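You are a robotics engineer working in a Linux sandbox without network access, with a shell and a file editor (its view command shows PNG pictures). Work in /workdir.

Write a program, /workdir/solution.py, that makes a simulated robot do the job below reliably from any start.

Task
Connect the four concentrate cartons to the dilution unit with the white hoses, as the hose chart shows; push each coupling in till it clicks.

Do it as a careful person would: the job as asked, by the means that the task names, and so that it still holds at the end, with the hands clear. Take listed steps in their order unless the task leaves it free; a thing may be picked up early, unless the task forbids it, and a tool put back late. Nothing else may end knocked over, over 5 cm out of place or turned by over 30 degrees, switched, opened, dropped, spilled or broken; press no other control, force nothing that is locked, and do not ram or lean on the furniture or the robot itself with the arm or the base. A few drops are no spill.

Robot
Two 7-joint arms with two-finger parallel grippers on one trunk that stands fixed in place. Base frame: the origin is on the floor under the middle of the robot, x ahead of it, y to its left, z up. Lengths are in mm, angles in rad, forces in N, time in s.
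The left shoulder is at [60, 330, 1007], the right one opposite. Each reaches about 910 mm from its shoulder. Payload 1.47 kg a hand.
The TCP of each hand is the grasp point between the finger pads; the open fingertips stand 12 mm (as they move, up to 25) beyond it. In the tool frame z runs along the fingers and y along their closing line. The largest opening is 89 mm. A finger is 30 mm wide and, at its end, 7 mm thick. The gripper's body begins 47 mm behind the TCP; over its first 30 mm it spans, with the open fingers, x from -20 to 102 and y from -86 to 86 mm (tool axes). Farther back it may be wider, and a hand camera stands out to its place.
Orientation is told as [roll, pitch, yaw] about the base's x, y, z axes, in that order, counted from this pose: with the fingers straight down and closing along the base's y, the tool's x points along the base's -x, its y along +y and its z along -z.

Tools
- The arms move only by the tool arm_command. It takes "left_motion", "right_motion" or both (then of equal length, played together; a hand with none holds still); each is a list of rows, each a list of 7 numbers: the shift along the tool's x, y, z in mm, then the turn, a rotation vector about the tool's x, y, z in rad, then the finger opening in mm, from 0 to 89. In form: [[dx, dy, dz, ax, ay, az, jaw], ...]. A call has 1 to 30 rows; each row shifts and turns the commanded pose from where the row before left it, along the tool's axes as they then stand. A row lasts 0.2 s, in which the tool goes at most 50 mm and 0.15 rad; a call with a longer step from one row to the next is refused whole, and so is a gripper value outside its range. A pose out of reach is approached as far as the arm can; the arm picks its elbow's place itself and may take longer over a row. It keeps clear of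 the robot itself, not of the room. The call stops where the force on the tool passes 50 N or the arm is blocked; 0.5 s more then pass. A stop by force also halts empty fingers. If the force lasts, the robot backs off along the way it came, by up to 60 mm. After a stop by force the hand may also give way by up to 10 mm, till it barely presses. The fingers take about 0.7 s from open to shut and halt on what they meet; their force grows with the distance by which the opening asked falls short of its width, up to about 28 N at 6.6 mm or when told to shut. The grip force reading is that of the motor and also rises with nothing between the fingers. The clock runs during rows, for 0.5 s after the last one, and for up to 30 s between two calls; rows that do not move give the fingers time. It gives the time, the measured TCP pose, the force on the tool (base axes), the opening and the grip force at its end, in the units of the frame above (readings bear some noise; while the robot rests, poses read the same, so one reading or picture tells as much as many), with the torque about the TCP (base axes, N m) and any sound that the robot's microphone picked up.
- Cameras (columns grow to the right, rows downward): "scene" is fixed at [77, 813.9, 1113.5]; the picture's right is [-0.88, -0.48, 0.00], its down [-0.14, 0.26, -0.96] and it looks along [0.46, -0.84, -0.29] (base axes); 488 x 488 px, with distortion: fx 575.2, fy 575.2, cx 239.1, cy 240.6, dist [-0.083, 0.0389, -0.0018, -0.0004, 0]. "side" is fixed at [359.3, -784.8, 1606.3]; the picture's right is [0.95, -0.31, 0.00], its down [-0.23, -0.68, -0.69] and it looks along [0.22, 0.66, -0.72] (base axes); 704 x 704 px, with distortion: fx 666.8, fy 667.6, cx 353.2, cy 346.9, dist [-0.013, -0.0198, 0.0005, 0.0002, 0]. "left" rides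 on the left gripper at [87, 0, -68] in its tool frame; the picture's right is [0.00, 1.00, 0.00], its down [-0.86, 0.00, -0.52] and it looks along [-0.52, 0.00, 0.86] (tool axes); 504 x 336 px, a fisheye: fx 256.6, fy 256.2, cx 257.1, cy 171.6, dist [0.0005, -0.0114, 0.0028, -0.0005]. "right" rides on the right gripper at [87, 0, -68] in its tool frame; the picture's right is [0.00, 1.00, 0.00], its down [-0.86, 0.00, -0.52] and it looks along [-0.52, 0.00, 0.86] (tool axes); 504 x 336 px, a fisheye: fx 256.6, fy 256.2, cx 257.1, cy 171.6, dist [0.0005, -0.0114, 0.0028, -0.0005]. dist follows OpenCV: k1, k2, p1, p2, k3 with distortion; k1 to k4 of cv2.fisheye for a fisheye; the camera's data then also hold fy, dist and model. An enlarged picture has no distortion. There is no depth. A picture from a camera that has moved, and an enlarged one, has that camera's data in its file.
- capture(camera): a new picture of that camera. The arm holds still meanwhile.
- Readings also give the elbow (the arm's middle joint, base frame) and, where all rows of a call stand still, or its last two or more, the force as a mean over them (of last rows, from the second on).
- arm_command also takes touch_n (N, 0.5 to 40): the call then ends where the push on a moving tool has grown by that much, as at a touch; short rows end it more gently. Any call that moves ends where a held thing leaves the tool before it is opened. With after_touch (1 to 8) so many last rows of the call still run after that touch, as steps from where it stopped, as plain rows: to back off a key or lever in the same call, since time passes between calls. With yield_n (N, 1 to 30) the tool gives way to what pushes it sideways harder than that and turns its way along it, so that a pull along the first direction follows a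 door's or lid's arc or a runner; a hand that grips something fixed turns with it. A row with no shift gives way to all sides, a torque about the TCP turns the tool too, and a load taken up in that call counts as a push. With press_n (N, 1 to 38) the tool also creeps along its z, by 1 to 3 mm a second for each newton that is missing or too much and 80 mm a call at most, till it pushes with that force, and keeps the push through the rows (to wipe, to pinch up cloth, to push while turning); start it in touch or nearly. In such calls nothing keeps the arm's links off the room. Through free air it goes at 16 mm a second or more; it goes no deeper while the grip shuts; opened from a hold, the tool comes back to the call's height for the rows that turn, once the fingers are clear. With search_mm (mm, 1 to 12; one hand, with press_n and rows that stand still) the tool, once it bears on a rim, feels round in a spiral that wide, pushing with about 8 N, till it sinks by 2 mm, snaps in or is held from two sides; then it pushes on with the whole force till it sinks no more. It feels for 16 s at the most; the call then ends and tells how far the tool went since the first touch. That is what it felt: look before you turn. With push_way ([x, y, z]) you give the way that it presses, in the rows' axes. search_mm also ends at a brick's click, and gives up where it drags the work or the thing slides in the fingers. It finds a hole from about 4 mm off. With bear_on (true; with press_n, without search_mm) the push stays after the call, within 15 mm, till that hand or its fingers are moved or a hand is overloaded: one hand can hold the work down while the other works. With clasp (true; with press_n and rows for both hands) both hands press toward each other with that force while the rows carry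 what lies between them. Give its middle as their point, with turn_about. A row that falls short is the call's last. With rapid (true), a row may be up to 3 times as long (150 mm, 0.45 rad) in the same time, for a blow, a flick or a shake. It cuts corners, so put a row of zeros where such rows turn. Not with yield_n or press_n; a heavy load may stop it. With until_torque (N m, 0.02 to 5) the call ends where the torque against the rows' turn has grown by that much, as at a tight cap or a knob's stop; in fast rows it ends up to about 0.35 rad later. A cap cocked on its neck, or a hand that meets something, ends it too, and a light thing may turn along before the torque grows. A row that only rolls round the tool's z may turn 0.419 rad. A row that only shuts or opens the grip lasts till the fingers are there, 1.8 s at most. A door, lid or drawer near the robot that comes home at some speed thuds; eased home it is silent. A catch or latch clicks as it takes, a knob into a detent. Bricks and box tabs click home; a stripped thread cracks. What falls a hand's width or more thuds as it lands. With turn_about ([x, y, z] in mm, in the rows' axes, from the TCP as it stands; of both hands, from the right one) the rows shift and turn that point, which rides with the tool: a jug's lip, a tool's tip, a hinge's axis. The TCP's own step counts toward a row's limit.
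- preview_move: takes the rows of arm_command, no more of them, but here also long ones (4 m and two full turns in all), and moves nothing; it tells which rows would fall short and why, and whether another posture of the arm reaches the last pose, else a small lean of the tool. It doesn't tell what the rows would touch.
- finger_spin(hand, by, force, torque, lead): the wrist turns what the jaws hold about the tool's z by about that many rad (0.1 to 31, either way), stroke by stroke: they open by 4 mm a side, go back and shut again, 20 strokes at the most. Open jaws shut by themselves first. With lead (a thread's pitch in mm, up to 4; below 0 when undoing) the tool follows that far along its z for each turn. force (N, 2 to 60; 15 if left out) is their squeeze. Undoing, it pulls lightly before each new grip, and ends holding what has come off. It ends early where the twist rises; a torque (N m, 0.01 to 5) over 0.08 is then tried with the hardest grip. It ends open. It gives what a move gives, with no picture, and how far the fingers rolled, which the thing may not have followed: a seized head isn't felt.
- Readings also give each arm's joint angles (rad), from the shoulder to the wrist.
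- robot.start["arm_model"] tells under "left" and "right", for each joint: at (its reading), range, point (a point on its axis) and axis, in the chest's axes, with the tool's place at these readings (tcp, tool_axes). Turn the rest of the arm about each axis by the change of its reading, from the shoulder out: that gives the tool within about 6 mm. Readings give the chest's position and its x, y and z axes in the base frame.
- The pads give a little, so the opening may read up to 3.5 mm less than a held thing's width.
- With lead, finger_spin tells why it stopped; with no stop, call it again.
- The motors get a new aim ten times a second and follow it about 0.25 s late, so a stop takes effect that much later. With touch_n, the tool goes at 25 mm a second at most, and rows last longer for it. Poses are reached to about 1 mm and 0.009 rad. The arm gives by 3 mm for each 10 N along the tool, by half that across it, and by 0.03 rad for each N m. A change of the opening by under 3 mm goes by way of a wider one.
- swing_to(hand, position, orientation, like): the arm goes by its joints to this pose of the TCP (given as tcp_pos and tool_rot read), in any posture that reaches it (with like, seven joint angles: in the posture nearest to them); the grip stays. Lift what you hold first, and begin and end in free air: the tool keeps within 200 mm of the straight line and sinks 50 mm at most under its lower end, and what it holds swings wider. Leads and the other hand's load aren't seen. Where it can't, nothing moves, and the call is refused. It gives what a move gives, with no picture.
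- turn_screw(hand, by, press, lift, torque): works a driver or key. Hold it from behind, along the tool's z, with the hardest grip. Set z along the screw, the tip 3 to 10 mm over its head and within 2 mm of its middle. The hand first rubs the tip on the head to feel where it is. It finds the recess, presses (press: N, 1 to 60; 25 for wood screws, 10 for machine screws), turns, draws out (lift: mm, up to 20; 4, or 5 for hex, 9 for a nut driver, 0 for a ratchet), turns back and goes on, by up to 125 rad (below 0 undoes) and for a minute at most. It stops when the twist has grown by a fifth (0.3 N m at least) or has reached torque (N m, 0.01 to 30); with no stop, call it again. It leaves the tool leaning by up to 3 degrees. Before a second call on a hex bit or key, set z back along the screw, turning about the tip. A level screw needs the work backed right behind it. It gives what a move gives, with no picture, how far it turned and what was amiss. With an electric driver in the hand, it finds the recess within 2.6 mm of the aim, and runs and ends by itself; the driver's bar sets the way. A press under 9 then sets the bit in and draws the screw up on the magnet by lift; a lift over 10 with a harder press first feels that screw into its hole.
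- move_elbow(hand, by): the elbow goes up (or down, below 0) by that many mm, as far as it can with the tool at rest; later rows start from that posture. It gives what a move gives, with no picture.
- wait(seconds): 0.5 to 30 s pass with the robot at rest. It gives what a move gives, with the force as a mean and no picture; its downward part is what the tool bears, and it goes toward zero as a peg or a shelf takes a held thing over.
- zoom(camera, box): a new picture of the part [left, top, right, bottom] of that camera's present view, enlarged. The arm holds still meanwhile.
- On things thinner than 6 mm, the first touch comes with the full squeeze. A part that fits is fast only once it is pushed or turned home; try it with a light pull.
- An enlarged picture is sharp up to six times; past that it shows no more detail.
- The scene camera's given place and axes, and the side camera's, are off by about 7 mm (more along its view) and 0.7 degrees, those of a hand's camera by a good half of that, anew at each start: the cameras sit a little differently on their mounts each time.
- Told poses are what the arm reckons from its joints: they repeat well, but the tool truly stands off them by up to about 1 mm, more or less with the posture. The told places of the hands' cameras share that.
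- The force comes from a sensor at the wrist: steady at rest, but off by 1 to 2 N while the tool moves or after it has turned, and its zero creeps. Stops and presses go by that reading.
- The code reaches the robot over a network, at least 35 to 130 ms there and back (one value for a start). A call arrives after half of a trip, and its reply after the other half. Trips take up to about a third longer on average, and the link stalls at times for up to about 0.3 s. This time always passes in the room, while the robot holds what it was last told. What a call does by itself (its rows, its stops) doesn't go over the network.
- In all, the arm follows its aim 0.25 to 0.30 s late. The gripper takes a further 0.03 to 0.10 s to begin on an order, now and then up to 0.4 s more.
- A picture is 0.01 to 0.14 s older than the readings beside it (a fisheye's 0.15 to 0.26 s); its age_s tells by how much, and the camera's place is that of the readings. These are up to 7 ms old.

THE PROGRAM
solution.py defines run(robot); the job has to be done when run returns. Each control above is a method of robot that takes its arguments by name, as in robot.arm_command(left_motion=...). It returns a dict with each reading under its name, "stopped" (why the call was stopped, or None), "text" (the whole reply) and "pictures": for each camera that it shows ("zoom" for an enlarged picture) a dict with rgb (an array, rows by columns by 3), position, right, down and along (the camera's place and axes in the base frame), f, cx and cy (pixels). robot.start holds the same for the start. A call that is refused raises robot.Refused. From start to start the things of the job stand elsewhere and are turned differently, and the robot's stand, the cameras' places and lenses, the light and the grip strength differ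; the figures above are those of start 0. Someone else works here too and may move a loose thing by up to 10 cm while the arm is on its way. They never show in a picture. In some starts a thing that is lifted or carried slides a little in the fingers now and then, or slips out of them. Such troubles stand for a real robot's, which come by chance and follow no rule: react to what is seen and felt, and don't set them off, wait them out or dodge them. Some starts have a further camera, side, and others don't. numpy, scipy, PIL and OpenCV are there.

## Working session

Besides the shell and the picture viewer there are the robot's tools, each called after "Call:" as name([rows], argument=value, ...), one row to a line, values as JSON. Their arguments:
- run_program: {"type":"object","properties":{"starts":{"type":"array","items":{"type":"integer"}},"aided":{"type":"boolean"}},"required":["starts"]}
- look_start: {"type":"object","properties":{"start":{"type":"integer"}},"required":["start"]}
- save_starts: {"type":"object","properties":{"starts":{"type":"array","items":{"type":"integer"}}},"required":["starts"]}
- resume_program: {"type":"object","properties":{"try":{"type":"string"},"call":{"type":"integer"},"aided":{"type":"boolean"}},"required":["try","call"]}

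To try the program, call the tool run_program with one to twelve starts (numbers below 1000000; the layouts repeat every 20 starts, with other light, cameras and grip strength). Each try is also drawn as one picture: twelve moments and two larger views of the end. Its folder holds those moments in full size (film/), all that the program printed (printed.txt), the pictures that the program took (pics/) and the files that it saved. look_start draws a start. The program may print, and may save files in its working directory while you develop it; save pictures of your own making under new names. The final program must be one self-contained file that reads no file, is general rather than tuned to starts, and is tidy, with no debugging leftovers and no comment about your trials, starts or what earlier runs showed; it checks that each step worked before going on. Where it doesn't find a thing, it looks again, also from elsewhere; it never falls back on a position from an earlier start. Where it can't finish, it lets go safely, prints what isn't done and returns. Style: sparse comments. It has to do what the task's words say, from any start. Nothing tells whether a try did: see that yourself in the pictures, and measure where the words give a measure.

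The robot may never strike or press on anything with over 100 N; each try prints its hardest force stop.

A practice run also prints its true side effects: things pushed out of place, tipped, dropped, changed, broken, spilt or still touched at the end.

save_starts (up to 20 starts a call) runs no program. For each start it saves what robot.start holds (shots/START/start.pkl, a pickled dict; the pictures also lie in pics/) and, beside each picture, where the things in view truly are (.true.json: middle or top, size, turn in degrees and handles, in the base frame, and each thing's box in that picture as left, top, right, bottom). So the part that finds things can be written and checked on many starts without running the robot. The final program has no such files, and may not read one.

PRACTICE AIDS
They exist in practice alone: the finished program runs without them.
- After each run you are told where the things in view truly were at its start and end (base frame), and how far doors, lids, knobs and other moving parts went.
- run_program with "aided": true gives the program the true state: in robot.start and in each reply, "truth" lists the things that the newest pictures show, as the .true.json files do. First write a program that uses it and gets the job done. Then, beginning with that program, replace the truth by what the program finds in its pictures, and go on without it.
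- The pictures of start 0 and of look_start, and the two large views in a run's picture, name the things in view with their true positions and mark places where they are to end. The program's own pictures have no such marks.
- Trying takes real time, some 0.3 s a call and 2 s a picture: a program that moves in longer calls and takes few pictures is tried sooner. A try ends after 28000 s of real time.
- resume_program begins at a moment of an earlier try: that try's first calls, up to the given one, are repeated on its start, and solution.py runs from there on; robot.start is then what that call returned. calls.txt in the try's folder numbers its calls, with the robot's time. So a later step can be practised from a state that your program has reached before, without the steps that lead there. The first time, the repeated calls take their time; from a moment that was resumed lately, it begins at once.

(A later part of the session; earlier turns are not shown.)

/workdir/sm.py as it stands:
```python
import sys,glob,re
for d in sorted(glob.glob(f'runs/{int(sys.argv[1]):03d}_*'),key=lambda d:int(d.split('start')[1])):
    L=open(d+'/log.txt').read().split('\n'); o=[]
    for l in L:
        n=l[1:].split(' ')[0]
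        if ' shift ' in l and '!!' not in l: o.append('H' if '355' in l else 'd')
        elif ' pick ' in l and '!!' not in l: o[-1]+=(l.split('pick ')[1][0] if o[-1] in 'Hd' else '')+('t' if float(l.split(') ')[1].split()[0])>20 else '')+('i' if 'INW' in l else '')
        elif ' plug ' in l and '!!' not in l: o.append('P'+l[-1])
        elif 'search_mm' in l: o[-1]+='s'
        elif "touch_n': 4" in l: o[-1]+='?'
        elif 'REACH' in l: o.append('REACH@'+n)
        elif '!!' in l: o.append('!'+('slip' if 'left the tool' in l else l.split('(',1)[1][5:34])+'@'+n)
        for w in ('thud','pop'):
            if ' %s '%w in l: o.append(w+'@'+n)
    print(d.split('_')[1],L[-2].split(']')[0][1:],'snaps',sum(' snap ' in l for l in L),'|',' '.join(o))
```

Call:
run_program(starts=[62,43,84,45,86,50,52,55,56,57])

```text
start 62: the program ran to its end; ended at 573 s after 360 calls; force stops 0; side effects: none; picture: runs/036_start62/film.png
truly, at the start (base frame, mm): white suction hose middle [386.0, 329.0, 734.0]; orange hose coupling middle [501.0, 368.0, 737.0], turned -80.0 degrees; orange hose coupling middle [508.0, 330.0, 737.0], turned -80.0 degrees; white suction hose middle [425.0, 269.0, 734.0]; orange hose coupling middle [544.0, 292.0, 737.0], turned -88.0 degrees; orange hose coupling middle [545.0, 253.0, 737.0], turned -88.0 degrees; white suction hose middle [352.0, 221.0, 735.0]; orange hose coupling middle [469.0, 229.0, 740.0], turned 102.0 degrees; orange hose coupling middle [470.0, 208.0, 738.0], turned 75.0 degrees; white suction hose middle [429.0, 119.0, 734.0]; orange hose coupling middle [549.0, 134.0, 737.0], turned -91.0 degrees; orange hose coupling middle [547.0, 95.0, 737.0], turned -90.0 degrees; yellow concentrate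 carton middle [644.0, -70.0, 813.0], turned -92.0 degrees; red concentrate carton middle [647.0, 26.0, 813.0], turned -92.0 degrees; dilution unit middle [639.0, -236.0, 834.0], turned -92.0 degrees; blue spray button middle [620.0, 150.0, 837.0], slid to -0.0 (shut 0.0, open 5.0)
truly, at the end (base frame, mm): white suction hose middle [485.0, -90.0, 771.0]; orange hose coupling middle [591.0, 27.0, 785.0], turned -91.0 degrees; orange hose coupling middle [584.0, -208.0, 785.0], turned -93.0 degrees; white suction hose middle [478.0, -162.0, 763.0]; orange hose coupling middle [588.0, -69.0, 785.0], turned -91.0 degrees; orange hose coupling middle [583.0, -260.0, 786.0], turned -92.0 degrees; white suction hose middle [483.0, -276.0, 765.0]; orange hose coupling middle [578.0, -400.0, 786.0], turned 87.0 degrees; orange hose coupling middle [586.0, -157.0, 785.0], turned 90.0 degrees; white suction hose middle [470.0, -401.0, 761.0]; orange hose coupling middle [581.0, -313.0, 786.0], turned -91.0 degrees; orange hose coupling middle [576.0, -496.0, 786.0], turned -93.0 degrees; blue concentrate carton middle [633.0, -498.0, 813.0], turned -92.0 degrees; green concentrate carton middle [636.0, -402.0, 813.0], turned -92.0 degrees; white spray button middle [613.0, -655.0, 839.0], slid to -0.0 (shut 0.0, open 5.0); white spray head middle [613.0, -655.0, 807.0], turned 70.0 degrees
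truly, parts that move: blue spray button slides from 0 (shut) to 5 (open) mm: -0 at the start, -0 to -0 on the way, -0 at the end; white spray button slides from 0 (shut) to 5 (open) mm: -0 at the start, -0 to -0 on the way, -0 at the end; dip tube of the white head turns from -32 (shut) to 32 (open) degrees: -0.1 at the start, -0.1 to -0.1 on the way, -0.1 at the end; dip tube of the blue head turns from -32 (shut) to 32 (open) degrees: -0.1 at the start, -0.1 to -0.1 on the way, -0.1 at the end
plugged 8

start 43: the program ran to its end; ended at 624 s after 410 calls; force stops 0; side effects: none; picture: runs/036_start43/film.png
truly, at the start (base frame, mm): white suction hose middle [399.0, 427.0, 734.0]; orange hose coupling middle [520.0, 419.0, 737.0], turned -103.0 degrees; orange hose coupling middle [512.0, 381.0, 737.0], turned -103.0 degrees; white suction hose middle [456.0, 295.0, 735.0]; orange hose coupling middle [571.0, 337.0, 737.0], turned -78.0 degrees; orange hose coupling middle [575.0, 305.0, 737.0], turned -75.0 degrees; white suction hose middle [454.0, 245.0, 736.0]; orange hose coupling middle [572.0, 250.0, 738.0], turned -97.0 degrees; orange hose coupling middle [574.0, 227.0, 737.0], turned -90.0 degrees; white suction hose middle [469.0, 175.0, 734.0]; orange hose coupling middle [590.0, 187.0, 737.0], turned -94.0 degrees; orange hose coupling middle [587.0, 148.0, 737.0], turned -94.0 degrees; blue spray button middle [670.0, 200.0, 837.0], slid to -0.0 (shut 0.0, open 5.0); blue spray head middle [670.0, 200.0, 805.0], turned 0.0 degrees; yellow concentrate carton middle [700.0, 6.0, 813.0], turned -90.0 degrees; red concentrate carton middle [700.0, 102.0, 813.0], turned -90.0 degrees
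truly, at the end (base frame, mm): white suction hose middle [541.0, -18.0, 771.0]; orange hose coupling middle [644.0, 102.0, 785.0], turned -89.0 degrees; orange hose coupling middle [644.0, -134.0, 785.0], turned -91.0 degrees; white suction hose middle [536.0, -91.0, 765.0]; orange hose coupling middle [644.0, 6.0, 786.0], turned -89.0 degrees; orange hose coupling middle [644.0, -186.0, 786.0], turned -90.0 degrees; white suction hose middle [545.0, -205.0, 766.0]; orange hose coupling middle [644.0, -326.0, 786.0], turned 89.0 degrees; orange hose coupling middle [644.0, -83.0, 785.0], turned 92.0 degrees; white suction hose middle [536.0, -331.0, 761.0]; orange hose coupling middle [644.0, -238.0, 786.0], turned -89.0 degrees; orange hose coupling middle [644.0, -422.0, 786.0], turned -91.0 degrees; white spray button middle [662.0, -605.0, 839.0], slid to -0.0 (shut 0.0, open 5.0); white spray head middle [662.0, -605.0, 807.0], turned 70.0 degrees
truly, parts that move: blue spray button slides from 0 (shut) to 5 (open) mm: -0 at the start, -0 to -0 on the way, -0 at the end; white spray button slides from 0 (shut) to 5 (open) mm: -0 at the start, -0 to -0 on the way, -0 at the end; dip tube of the white head turns from -32 (shut) to 32 (open) degrees: -0.1 at the start, -0.1 to -0.1 on the way, -0.1 at the end; dip tube of the blue head turns from -32 (shut) to 32 (open) degrees: -0.1 at the start, -0.1 to -0.1 on the way, -0.1 at the end
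plugged 8

start 84: the program ran to its end; ended at 682 s after 454 calls; force stops 0; side effects: none; picture: runs/036_start84/film.png
truly, at the start (base frame, mm): white suction hose middle [582.0, 350.0, 734.0]; orange hose coupling middle [678.0, 299.0, 737.0], turned -106.0 degrees; orange hose coupling middle [668.0, 262.0, 737.0], turned -106.0 degrees; white suction hose middle [421.0, 309.0, 734.0]; orange hose coupling middle [533.0, 355.0, 737.0], turned -80.0 degrees; orange hose coupling middle [543.0, 318.0, 737.0], turned -76.0 degrees; white suction hose middle [356.0, 241.0, 731.0]; orange hose coupling middle [473.0, 232.0, 738.0], turned 90.0 degrees; orange hose coupling middle [469.0, 209.0, 739.0], turned 70.0 degrees; white suction hose middle [455.0, 174.0, 734.0]; orange hose coupling middle [574.0, 197.0, 737.0], turned -88.0 degrees; orange hose coupling middle [575.0, 158.0, 737.0], turned -88.0 degrees; yellow concentrate carton middle [700.0, 6.0, 813.0], turned -90.0 degrees; red concentrate carton middle [700.0, 102.0, 813.0], turned -90.0 degrees; blue spray button middle [670.0, 200.0, 837.0], slid to -0.0 (shut 0.0, open 5.0); blue spray head middle [670.0, 200.0, 805.0], turned 0.0 degrees
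truly, at the end (base frame, mm): white suction hose middle [538.0, -100.0, 763.0]; orange hose coupling middle [643.0, -185.0, 785.0], turned 89.0 degrees; orange hose coupling middle [641.0, 6.0, 785.0], turned 91.0 degrees; white suction hose middle [541.0, -17.0, 771.0]; orange hose coupling middle [644.0, 102.0, 785.0], turned -89.0 degrees; orange hose coupling middle [644.0, -134.0, 786.0], turned -90.0 degrees; white suction hose middle [545.0, -204.0, 765.0]; orange hose coupling middle [643.0, -325.0, 786.0], turned 88.0 degrees; orange hose coupling middle [643.0, -83.0, 786.0], turned 92.0 degrees; white suction hose middle [535.0, -330.0, 761.0]; orange hose coupling middle [643.0, -238.0, 786.0], turned -88.0 degrees; orange hose coupling middle [643.0, -421.0, 786.0], turned -92.0 degrees; white spray button middle [662.0, -605.0, 839.0], slid to -0.0 (shut 0.0, open 5.0); white spray head middle [662.0, -605.0, 807.0], turned 70.0 degrees
truly, parts that move: blue spray button slides from 0 (shut) to 5 (open) mm: -0 at the start, -0 to -0 on the way, -0 at the end; white spray button slides from 0 (shut) to 5 (open) mm: -0 at the start, -0 to -0 on the way, -0 at the end; dip tube of the blue head turns from -32 (shut) to 32 (open) degrees: -0.1 at the start, -0.1 to -0.1 on the way, -0.1 at the end; dip tube of the white head turns from -32 (shut) to 32 (open) degrees: -0.1 at the start, -0.1 to -0.1 on the way, -0.1 at the end
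plugged 8

start 45: the program ran to its end; ended at 533 s after 329 calls; force stops 0; side effects: none; picture: runs/036_start45/film.png
truly, at the start (base frame, mm): white suction hose middle [520.0, 278.0, 734.0]; orange hose coupling middle [641.0, 274.0, 737.0], turned -101.0 degrees; orange hose coupling middle [634.0, 236.0, 737.0], turned -101.0 degrees; white suction hose middle [520.0, 159.0, 738.0]; orange hose coupling middle [634.0, 196.0, 738.0], turned -79.0 degrees; orange hose coupling middle [635.0, 188.0, 753.0], turned -68.0 degrees; white suction hose middle [593.0, 154.0, 734.0]; orange hose coupling middle [717.0, 153.0, 737.0], turned -99.0 degrees; orange hose coupling middle [704.0, 113.0, 737.0], turned -96.0 degrees; white suction hose middle [493.0, 29.0, 734.0]; orange hose coupling middle [614.0, 42.0, 737.0], turned -93.0 degrees; orange hose coupling middle [612.0, 3.0, 737.0], turned -93.0 degrees
truly, at the end (base frame, mm): white suction hose middle [520.0, 278.0, 734.0]; orange hose coupling middle [641.0, 274.0, 737.0], turned -101.0 degrees; orange hose coupling middle [634.0, 236.0, 737.0], turned -101.0 degrees; white suction hose middle [504.0, 53.0, 735.0]; orange hose coupling middle [618.0, 85.0, 738.0], turned 109.0 degrees; orange hose coupling middle [621.0, 48.0, 740.0], turned 80.0 degrees; white suction hose middle [500.0, 17.0, 738.0]; orange hose coupling middle [617.0, 29.0, 738.0], turned 107.0 degrees; orange hose coupling middle [614.0, 68.0, 738.0], turned 109.0 degrees; white suction hose middle [585.0, -481.0, 762.0]; orange hose coupling middle [693.0, -388.0, 786.0], turned -90.0 degrees; orange hose coupling middle [693.0, -572.0, 786.0], turned -90.0 degrees
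truly, parts that move: blue spray button slides from 0 (shut) to 5 (open) mm: -0 at the start, -0 to -0 on the way, -0 at the end; dip tube of the white head turns from -32 (shut) to 32 (open) degrees: -0.1 at the start, -0.1 to -0.1 on the way, -0.1 at the end; white spray button slides from 0 (shut) to 5 (open) mm: -0 at the start, -0 to -0 on the way, -0 at the end; dip tube of the blue head turns from -32 (shut) to 32 (open) degrees: -0.1 at the start, -0.1 to -0.1 on the way, -0.1 at the end
Not connected: inlet A and carton 3
Not connected: carton 2 and inlet C
Not connected: carton 1 and inlet B
plugged 2

start 86: the program ran to its end; ended at 623 s after 401 calls; force stops 0; side effects: none; picture: runs/036_start86/film.png
truly, at the start (base frame, mm): white suction hose middle [367.0, 267.0, 737.0]; orange hose coupling middle [451.0, 348.0, 739.0], turned 139.0 degrees; orange hose coupling middle [475.0, 316.0, 738.0], turned 110.0 degrees; white suction hose middle [408.0, 210.0, 734.0]; orange hose coupling middle [526.0, 217.0, 737.0], turned -96.0 degrees; orange hose coupling middle [530.0, 195.0, 737.0], turned -90.0 degrees; white suction hose middle [360.0, 103.0, 736.0]; orange hose coupling middle [463.0, 164.0, 738.0], turned -66.0 degrees; orange hose coupling middle [476.0, 139.0, 738.0], turned -67.0 degrees; white suction hose middle [428.0, 74.0, 735.0]; orange hose coupling middle [549.0, 86.0, 738.0], turned -94.0 degrees; orange hose coupling middle [546.0, 42.0, 738.0], turned -96.0 degrees; blue spray button middle [620.0, 100.0, 837.0], slid to -0.0 (shut 0.0, open 5.0); red concentrate carton middle [651.0, -17.0, 813.0], turned -91.0 degrees; yellow concentrate carton middle [649.0, -113.0, 813.0], turned -91.0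 degrees; blue spray head middle [620.0, 100.0, 805.0], turned 0.0 degrees
truly, at the end (base frame, mm): white suction hose middle [489.0, -132.0, 775.0]; orange hose coupling middle [589.0, -252.0, 785.0], turned 88.0 degrees; orange hose coupling middle [594.0, -16.0, 785.0], turned 90.0 degrees; white suction hose middle [482.0, -205.0, 770.0]; orange hose coupling middle [588.0, -304.0, 786.0], turned 88.0 degrees; orange hose coupling middle [593.0, -112.0, 786.0], turned 89.0 degrees; white suction hose middle [485.0, -321.0, 770.0]; orange hose coupling middle [590.0, -201.0, 786.0], turned -89.0 degrees; orange hose coupling middle [584.0, -443.0, 786.0], turned -93.0 degrees; white suction hose middle [476.0, -445.0, 764.0]; orange hose coupling middle [582.0, -540.0, 786.0], turned 88.0 degrees; orange hose coupling middle [586.0, -356.0, 786.0], turned 90.0 degrees; green concentrate carton middle [642.0, -445.0, 813.0], turned -91.0 degrees; blue concentrate carton middle [639.0, -541.0, 813.0], turned -91.0 degrees; white spray button middle [612.0, -705.0, 839.0], slid to -0.0 (shut 0.0, open 5.0)
truly, parts that move: blue spray button slides from 0 (shut) to 5 (open) mm: -0 at the start, -0 to -0 on the way, -0 at the end; white spray button slides from 0 (shut) to 5 (open) mm: -0 at the start, -0 to -0 on the way, -0 at the end; dip tube of the white head turns from -32 (shut) to 32 (open) degrees: -0.1 at the start, -0.1 to -0.1 on the way, -0.1 at the end; dip tube of the blue head turns from -32 (shut) to 32 (open) degrees: -0.1 at the start, -0.1 to -0.1 on the way, -0.1 at the end
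plugged 8

start 50: the program ran to its end; ended at 702 s after 421 calls; force stops 0; side effects: none; picture: runs/036_start50/film.png
truly, at the start (base frame, mm): white suction hose middle [387.0, 310.0, 734.0]; orange hose coupling middle [508.0, 317.0, 737.0], turned -95.0 degrees; orange hose coupling middle [504.0, 278.0, 737.0], turned -95.0 degrees; white suction hose middle [494.0, 165.0, 734.0]; orange hose coupling middle [611.0, 198.0, 737.0], turned -83.0 degrees; orange hose coupling middle [615.0, 159.0, 737.0], turned -83.0 degrees; white suction hose middle [364.0, 131.0, 735.0]; orange hose coupling middle [483.0, 166.0, 738.0], turned -80.0 degrees; orange hose coupling middle [483.0, 123.0, 737.0], turned -82.0 degrees; white suction hose middle [442.0, 87.0, 734.0]; orange hose coupling middle [560.0, 123.0, 737.0], turned -92.0 degrees; orange hose coupling middle [559.0, 84.0, 737.0], turned -92.0 degrees; blue spray button middle [620.0, 100.0, 837.0], slid to -0.0 (shut 0.0, open 5.0); yellow concentrate carton middle [612.0, -121.0, 813.0], turned -89.0 degrees; red concentrate carton middle [611.0, -25.0, 813.0], turned -89.0 degrees; blue spray head middle [620.0, 100.0, 805.0], turned 0.0 degrees
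truly, at the end (base frame, mm): white suction hose middle [454.0, -147.0, 772.0]; orange hose coupling middle [555.0, -26.0, 786.0], turned -88.0 degrees; orange hose coupling middle [558.0, -262.0, 786.0], turned -89.0 degrees; white suction hose middle [449.0, -219.0, 769.0]; orange hose coupling middle [559.0, -314.0, 786.0], turned 90.0 degrees; orange hose coupling middle [556.0, -122.0, 786.0], turned 92.0 degrees; white suction hose middle [460.0, -334.0, 765.0]; orange hose coupling middle [561.0, -453.0, 786.0], turned 90.0 degrees; orange hose coupling middle [557.0, -210.0, 786.0], turned 93.0 degrees; white suction hose middle [454.0, -468.0, 761.0]; orange hose coupling middle [559.0, -366.0, 785.0], turned -88.0 degrees; orange hose coupling middle [562.0, -549.0, 786.0], turned -90.0 degrees; green concentrate carton middle [618.0, -453.0, 813.0], turned -89.0 degrees; blue concentrate carton middle [620.0, -549.0, 813.0], turned -89.0 degrees; dilution unit middle [616.0, -287.0, 834.0], turned -89.0 degrees; white spray button middle [612.0, -705.0, 839.0], slid to -0.0 (shut 0.0, open 5.0)
truly, parts that move: blue spray button slides from 0 (shut) to 5 (open) mm: -0 at the start, -0 to -0 on the way, -0 at the end; white spray button slides from 0 (shut) to 5 (open) mm: -0 at the start, -0 to -0 on the way, -0 at the end; dip tube of the blue head turns from -32 (shut) to 32 (open) degrees: -0.1 at the start, -0.1 to -0.1 on the way, -0.1 at the end
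plugged 8

start 52: the program ran to its end; ended at 619 s after 376 calls; force stops 0; side effects: none; picture: runs/036_start52/film.png
truly, at the start (base frame, mm): white suction hose middle [495.0, 388.0, 734.0]; orange hose coupling middle [616.0, 377.0, 737.0], turned -104.0 degrees; orange hose coupling middle [606.0, 339.0, 737.0], turned -104.0 degrees; white suction hose middle [429.0, 229.0, 734.0]; orange hose coupling middle [535.0, 287.0, 737.0], turned -73.0 degrees; orange hose coupling middle [549.0, 248.0, 738.0], turned -71.0 degrees; white suction hose middle [525.0, 217.0, 735.0]; orange hose coupling middle [645.0, 224.0, 737.0], turned -96.0 degrees; orange hose coupling middle [645.0, 201.0, 738.0], turned -90.0 degrees; white suction hose middle [531.0, 32.0, 734.0]; orange hose coupling middle [620.0, 115.0, 737.0], turned -56.0 degrees; orange hose coupling middle [642.0, 83.0, 737.0], turned -56.0 degrees; yellow concentrate carton middle [750.0, -44.0, 813.0], turned -90.0 degrees
truly, at the end (base frame, mm): white suction hose middle [591.0, -67.0, 772.0]; orange hose coupling middle [693.0, 52.0, 785.0], turned -89.0 degrees; orange hose coupling middle [694.0, -184.0, 786.0], turned -90.0 degrees; white suction hose middle [585.0, -141.0, 764.0]; orange hose coupling middle [693.0, -44.0, 785.0], turned -89.0 degrees; orange hose coupling middle [694.0, -236.0, 786.0], turned -90.0 degrees; white suction hose middle [595.0, -254.0, 766.0]; orange hose coupling middle [694.0, -376.0, 786.0], turned 89.0 degrees; orange hose coupling middle [694.0, -132.0, 786.0], turned 91.0 degrees; white suction hose middle [585.0, -381.0, 761.0]; orange hose coupling middle [693.0, -289.0, 785.0], turned -89.0 degrees; orange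 hose coupling middle [694.0, -472.0, 786.0], turned -90.0 degrees
truly, parts that move: blue spray button slides from 0 (shut) to 5 (open) mm: -0 at the start, -0 to -0 on the way, -0 at the end; dip tube of the white head turns from -32 (shut) to 32 (open) degrees: -0.1 at the start, -0.1 to -0.1 on the way, -0.1 at the end; white spray button slides from 0 (shut) to 5 (open) mm: -0 at the start, -0 to -0 on the way, -0 at the end; dip tube of the blue head turns from -32 (shut) to 32 (open) degrees: -0.1 at the start, -0.1 to -0.1 on the way, -0.1 at the end
plugged 8

start 55: the program ran to its end; ended at 630 s after 393 calls; force stops 0; side effects: none; picture: runs/036_start55/film.png
truly, at the start (base frame, mm): white suction hose middle [357.0, 291.0, 734.0]; orange hose coupling middle [476.0, 316.0, 737.0], turned -87.0 degrees; orange hose coupling middle [478.0, 277.0, 737.0], turned -87.0 degrees; white suction hose middle [455.0, 153.0, 736.0]; orange hose coupling middle [564.0, 205.0, 738.0], turned -74.0 degrees; orange hose coupling middle [576.0, 168.0, 738.0], turned -75.0 degrees; white suction hose middle [349.0, 133.0, 736.0]; orange hose coupling middle [458.0, 97.0, 752.0], turned -118.0 degrees; orange hose coupling middle [467.0, 116.0, 738.0], turned -91.0 degrees; white suction hose middle [355.0, 66.0, 734.0]; orange hose coupling middle [473.0, 94.0, 737.0], turned -86.0 degrees; orange hose coupling middle [476.0, 55.0, 737.0], turned -86.0 degrees; yellow concentrate carton middle [600.0, -94.0, 813.0], turned -90.0 degrees; red concentrate carton middle [600.0, 2.0, 813.0], turned -90.0 degrees; dilution unit middle [600.0, -260.0, 834.0], turned -90.0 degrees; blue spray button middle [570.0, 100.0, 837.0],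 slid to -0.0 (shut 0.0, open 5.0)
truly, at the end (base frame, mm): white suction hose middle [443.0, -118.0, 770.0]; orange hose coupling middle [545.0, 2.0, 785.0], turned -88.0 degrees; orange hose coupling middle [546.0, -234.0, 786.0], turned -91.0 degrees; white suction hose middle [438.0, -189.0, 767.0]; orange hose coupling middle [546.0, -285.0, 785.0], turned 89.0 degrees; orange hose coupling middle [546.0, -95.0, 785.0], turned 91.0 degrees; white suction hose middle [437.0, -429.0, 764.0]; orange hose coupling middle [545.0, -522.0, 786.0], turned 89.0 degrees; orange hose coupling middle [545.0, -338.0, 785.0], turned 91.0 degrees; white suction hose middle [444.0, -304.0, 769.0]; orange hose coupling middle [546.0, -183.0, 786.0], turned -88.0 degrees; orange hose coupling middle [545.0, -425.0, 786.0], turned -93.0 degrees; green concentrate carton middle [603.0, -426.0, 813.0], turned -90.0 degrees; blue concentrate carton middle [603.0, -522.0, 813.0], turned -90.0 degrees; white spray button middle [562.0, -705.0, 839.0], slid to -0.0 (shut 0.0, open 5.0); white spray head middle [562.0, -705.0, 807.0], turned 70.0 degrees
truly, parts that move: blue spray button slides from 0 (shut) to 5 (open) mm: -0 at the start, -0 to -0 on the way, -0 at the end; white spray button slides from 0 (shut) to 5 (open) mm: -0 at the start, -0 to -0 on the way, -0 at the end; dip tube of the blue head turns from -32 (shut) to 32 (open) degrees: -0.1 at the start, -0.1 to -0.1 on the way, -0.1 at the end; dip tube of the white head turns from -32 (shut) to 32 (open) degrees: -0.1 at the start, -0.1 to -0.1 on the way, -0.1 at the end
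plugged 8

start 56: the program ran to its end; ended at 645 s after 388 calls; force stops 0; side effects: none; picture: runs/036_start56/film.png
truly, at the start (base frame, mm): white suction hose middle [494.0, 266.0, 734.0]; orange hose coupling middle [615.0, 275.0, 737.0], turned -95.0 degrees; orange hose coupling middle [612.0, 236.0, 737.0], turned -95.0 degrees; white suction hose middle [614.0, 138.0, 734.0]; orange hose coupling middle [725.0, 140.0, 737.0], turned -79.0 degrees; orange hose coupling middle [732.0, 101.0, 737.0], turned -79.0 degrees; white suction hose middle [483.0, 129.0, 734.0]; orange hose coupling middle [604.0, 120.0, 737.0], turned -102.0 degrees; orange hose coupling middle [595.0, 82.0, 737.0], turned -103.0 degrees; white suction hose middle [489.0, 50.0, 734.0]; orange hose coupling middle [609.0, 30.0, 737.0], turned -109.0 degrees; orange hose coupling middle [596.0, -6.0, 737.0], turned -108.0 degrees; blue spray button middle [720.0, 50.0, 837.0], slid to -0.0 (shut 0.0, open 5.0); blue spray head middle [720.0, 50.0, 805.0], turned 0.0 degrees; red concentrate carton middle [750.0, -48.0, 813.0], turned -90.0 degrees; yellow concentrate carton middle [750.0, -144.0, 813.0], turned -90.0 degrees
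truly, at the end (base frame, mm): white suction hose middle [592.0, -167.0, 767.0]; orange hose coupling middle [694.0, -48.0, 786.0], turned -89.0 degrees; orange hose coupling middle [694.0, -284.0, 785.0], turned -91.0 degrees; white suction hose middle [589.0, -231.0, 764.0]; orange hose coupling middle [694.0, -144.0, 786.0], turned -89.0 degrees; orange hose coupling middle [694.0, -336.0, 786.0], turned -90.0 degrees; white suction hose middle [594.0, -355.0, 764.0]; orange hose coupling middle [694.0, -233.0, 786.0], turned -88.0 degrees; orange hose coupling middle [693.0, -475.0, 786.0], turned -92.0 degrees; white suction hose middle [585.0, -480.0, 760.0]; orange hose coupling middle [694.0, -389.0, 786.0], turned -89.0 degrees; orange hose coupling middle [693.0, -572.0, 786.0], turned -91.0 degrees
truly, parts that move: blue spray button slides from 0 (shut) to 5 (open) mm: -0 at the start, -0 to -0 on the way, -0 at the end; dip tube of the white head turns from -32 (shut) to 32 (open) degrees: -0.1 at the start, -0.1 to -0.1 on the way, -0.1 at the end; white spray button slides from 0 (shut) to 5 (open) mm: -0 at the start, -0 to -0 on the way, -0 at the end; dip tube of the blue head turns from -32 (shut) to 32 (open) degrees: -0.1 at the start, -0.1 to -0.1 on the way, -0.1 at the end
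plugged 8

start 57: the program ran to its end; ended at 608 s after 378 calls; force stops 0; side effects: none; picture: runs/036_start57/film.png
truly, at the start (base frame, mm): white suction hose middle [354.0, 191.0, 734.0]; orange hose coupling middle [473.0, 214.0, 737.0], turned -88.0 degrees; orange hose coupling middle [474.0, 175.0, 737.0], turned -88.0 degrees; white suction hose middle [351.0, 61.0, 734.0]; orange hose coupling middle [470.0, 87.0, 737.0], turned -87.0 degrees; orange hose coupling middle [472.0, 48.0, 737.0], turned -87.0 degrees; white suction hose middle [484.0, 67.0, 736.0]; orange hose coupling middle [600.0, 98.0, 738.0], turned -82.0 degrees; orange hose coupling middle [605.0, 59.0, 738.0], turned -82.0 degrees; white suction hose middle [408.0, -33.0, 734.0]; orange hose coupling middle [528.0, -18.0, 737.0], turned -92.0 degrees; orange hose coupling middle [527.0, -57.0, 737.0], turned -92.0 degrees; blue spray button middle [620.0, 0.0, 837.0], slid to -0.0 (shut 0.0, open 5.0); blue spray head middle [620.0, 0.0, 805.0], turned 0.0 degrees; red concentrate carton middle [650.0, -98.0, 813.0], turned -90.0 degrees; yellow concentrate carton middle [650.0, -194.0, 813.0], turned -90.0 degrees
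truly, at the end (base frame, mm): white suction hose middle [491.0, -217.0, 769.0]; orange hose coupling middle [594.0, -98.0, 785.0], turned -89.0 degrees; orange hose coupling middle [594.0, -334.0, 786.0], turned -90.0 degrees; white suction hose middle [494.0, -405.0, 765.0]; orange hose coupling middle [594.0, -283.0, 786.0], turned -88.0 degrees; orange hose coupling middle [594.0, -526.0, 786.0], turned -91.0 degrees; white suction hose middle [484.0, -289.0, 764.0]; orange hose coupling middle [594.0, -194.0, 786.0], turned -90.0 degrees; orange hose coupling middle [593.0, -386.0, 785.0], turned -91.0 degrees; white suction hose middle [485.0, -531.0, 760.0]; orange hose coupling middle [593.0, -439.0, 785.0], turned -89.0 degrees; orange hose coupling middle [593.0, -622.0, 786.0], turned -91.0 degrees; green concentrate carton middle [651.0, -526.0, 813.0], turned -90.0 degrees; dilution unit middle [651.0, -360.0, 834.0], turned -90.0 degrees; blue concentrate carton middle [651.0, -622.0, 813.0], turned -90.0 degrees
truly, parts that move: blue spray button slides from 0 (shut) to 5 (open) mm: -0 at the start, -0 to -0 on the way, -0 at the end; dip tube of the white head turns from -32 (shut) to 32 (open) degrees: -0.1 at the start, -0.1 to -0.1 on the way, -0.1 at the end; white spray button slides from 0 (shut) to 5 (open) mm: -0 at the start, -0 to -0 on the way, -0 at the end; dip tube of the blue head turns from -32 (shut) to 32 (open) degrees: -0.1 at the start, -0.1 to -0.1 on the way, -0.1 at the end
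plugged 8
```

```bash
cd /workdir && python sm.py 36 | cut -c1-420
```

```text
start43 410 624s snaps 8 | dr P5is P7s Hlt Hlt drt P2s drt P6s dlt !fingers did not close on the @261 dlt P1s P4 dl P0 P3
start45 329 532s snaps 2 | REACH@34 dr P5i P7i Hlt drt !hose is not where it was')@149 Hlt Hlt !fingers did not get down to t@184 Hlt Hlt Hlt H !and can take hold of the hose@252 H !and can take hold of the hose@258 H !and can take hold of the hose@263 H !and can take hold of the hose@268 H !and can take hold of the hose@273 H !and can take hold of the hose@278 H !and can take hold of the hose@283 H !and can take hol
start50 421 702s snaps 8 | drt P5i P7i Hlt drt P2 P6s Hlt Hrt drt P1s drt P4s dl P0 P3s
start52 376 619s snaps 8 | dr P5i P7 Hlt drt P2i P6s dl P1 !slip@244 P1 P4 dl P0 P3s
start55 393 630s snaps 8 | Hrt drt P5s P7i dr P2ss? P6 Hlt drt P1 P4 dr P0ss? P3s
start56 388 645s snaps 8 | REACH@34 dr P5i P7i dr P2i P6 Hlt dr P1i drt P4s dl P0s P3
start57 378 608s snaps 8 | REACH@35 dr P5i P7i Hrt drt dr P2 P6is drt P1is P4 dr P0 P3
start62 360 573s snaps 8 | dr P5is P7 Hlt dr P2s P6 dl P1 P4s dl P0 P3
start84 454 682s snaps 8 | dr P5i P7 Hlt drt P2s P6 Hlti dr P1s P4 !fingers did not get down to t@292 P4 !fingers did not get down to t@309 drt !fingers did not close on the @328 drt P4 dl P0 P3
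start86 401 623s snaps 8 | Hrt drt P5 P7is drt !fingers did not close on the @154 drt P2 P6 Hlt drt P1s P4s Hlt P0 P3
```

```bash
cd /workdir && ls && wc -l src/*.py && cat mk.sh && ls runs | tail -15
```

```text
__pycache__
att.py
base.py
bl.py
cal.py
cmp.py
dbg.py
drop.py
e1.py
e2.py
ed.py
ins.py
k2.py
kin.py
lg.sh
m.py
mk.sh
mont.py
mont2.py
new.pkl
off.py
old.pkl
p1.py
p2.py
p3.py
pic.py
pics
pt.py
pt2.py
pt3.py
reg.py
runs
shots
sm.py
solution.py
src
src_015
src_017
src_024
src_029
src_035
start0
t.py
t1.py
t2.py
t3.py
t4.py
util.py
v
  148 src/a_head.py
  147 src/b_board.py
  201 src/c_hoses.py
  113 src/d_grasp.py
  167 src/e_arms.py
  506 src/f_job.py
 1282 total
#!/bin/bash
# mk.sh [final | state.pkl]
cd /workdir
if [ "$1" = final ]; then cat src/*.py > solution.py; else cat src/*.py dbg.py > solution.py; fi
if [[ "$1" == *.pkl ]]; then echo "RESUME = '$(base64 -w0 $1)'" >> solution.py; fi
python -m py_compile solution.py && wc -l solution.py
035_start53
035_start54
035_start58
035_start59
035_start61
036_start43
036_start45
036_start50
036_start52
036_start55
036_start56
036_start57
036_start62
036_start84
036_start86
```

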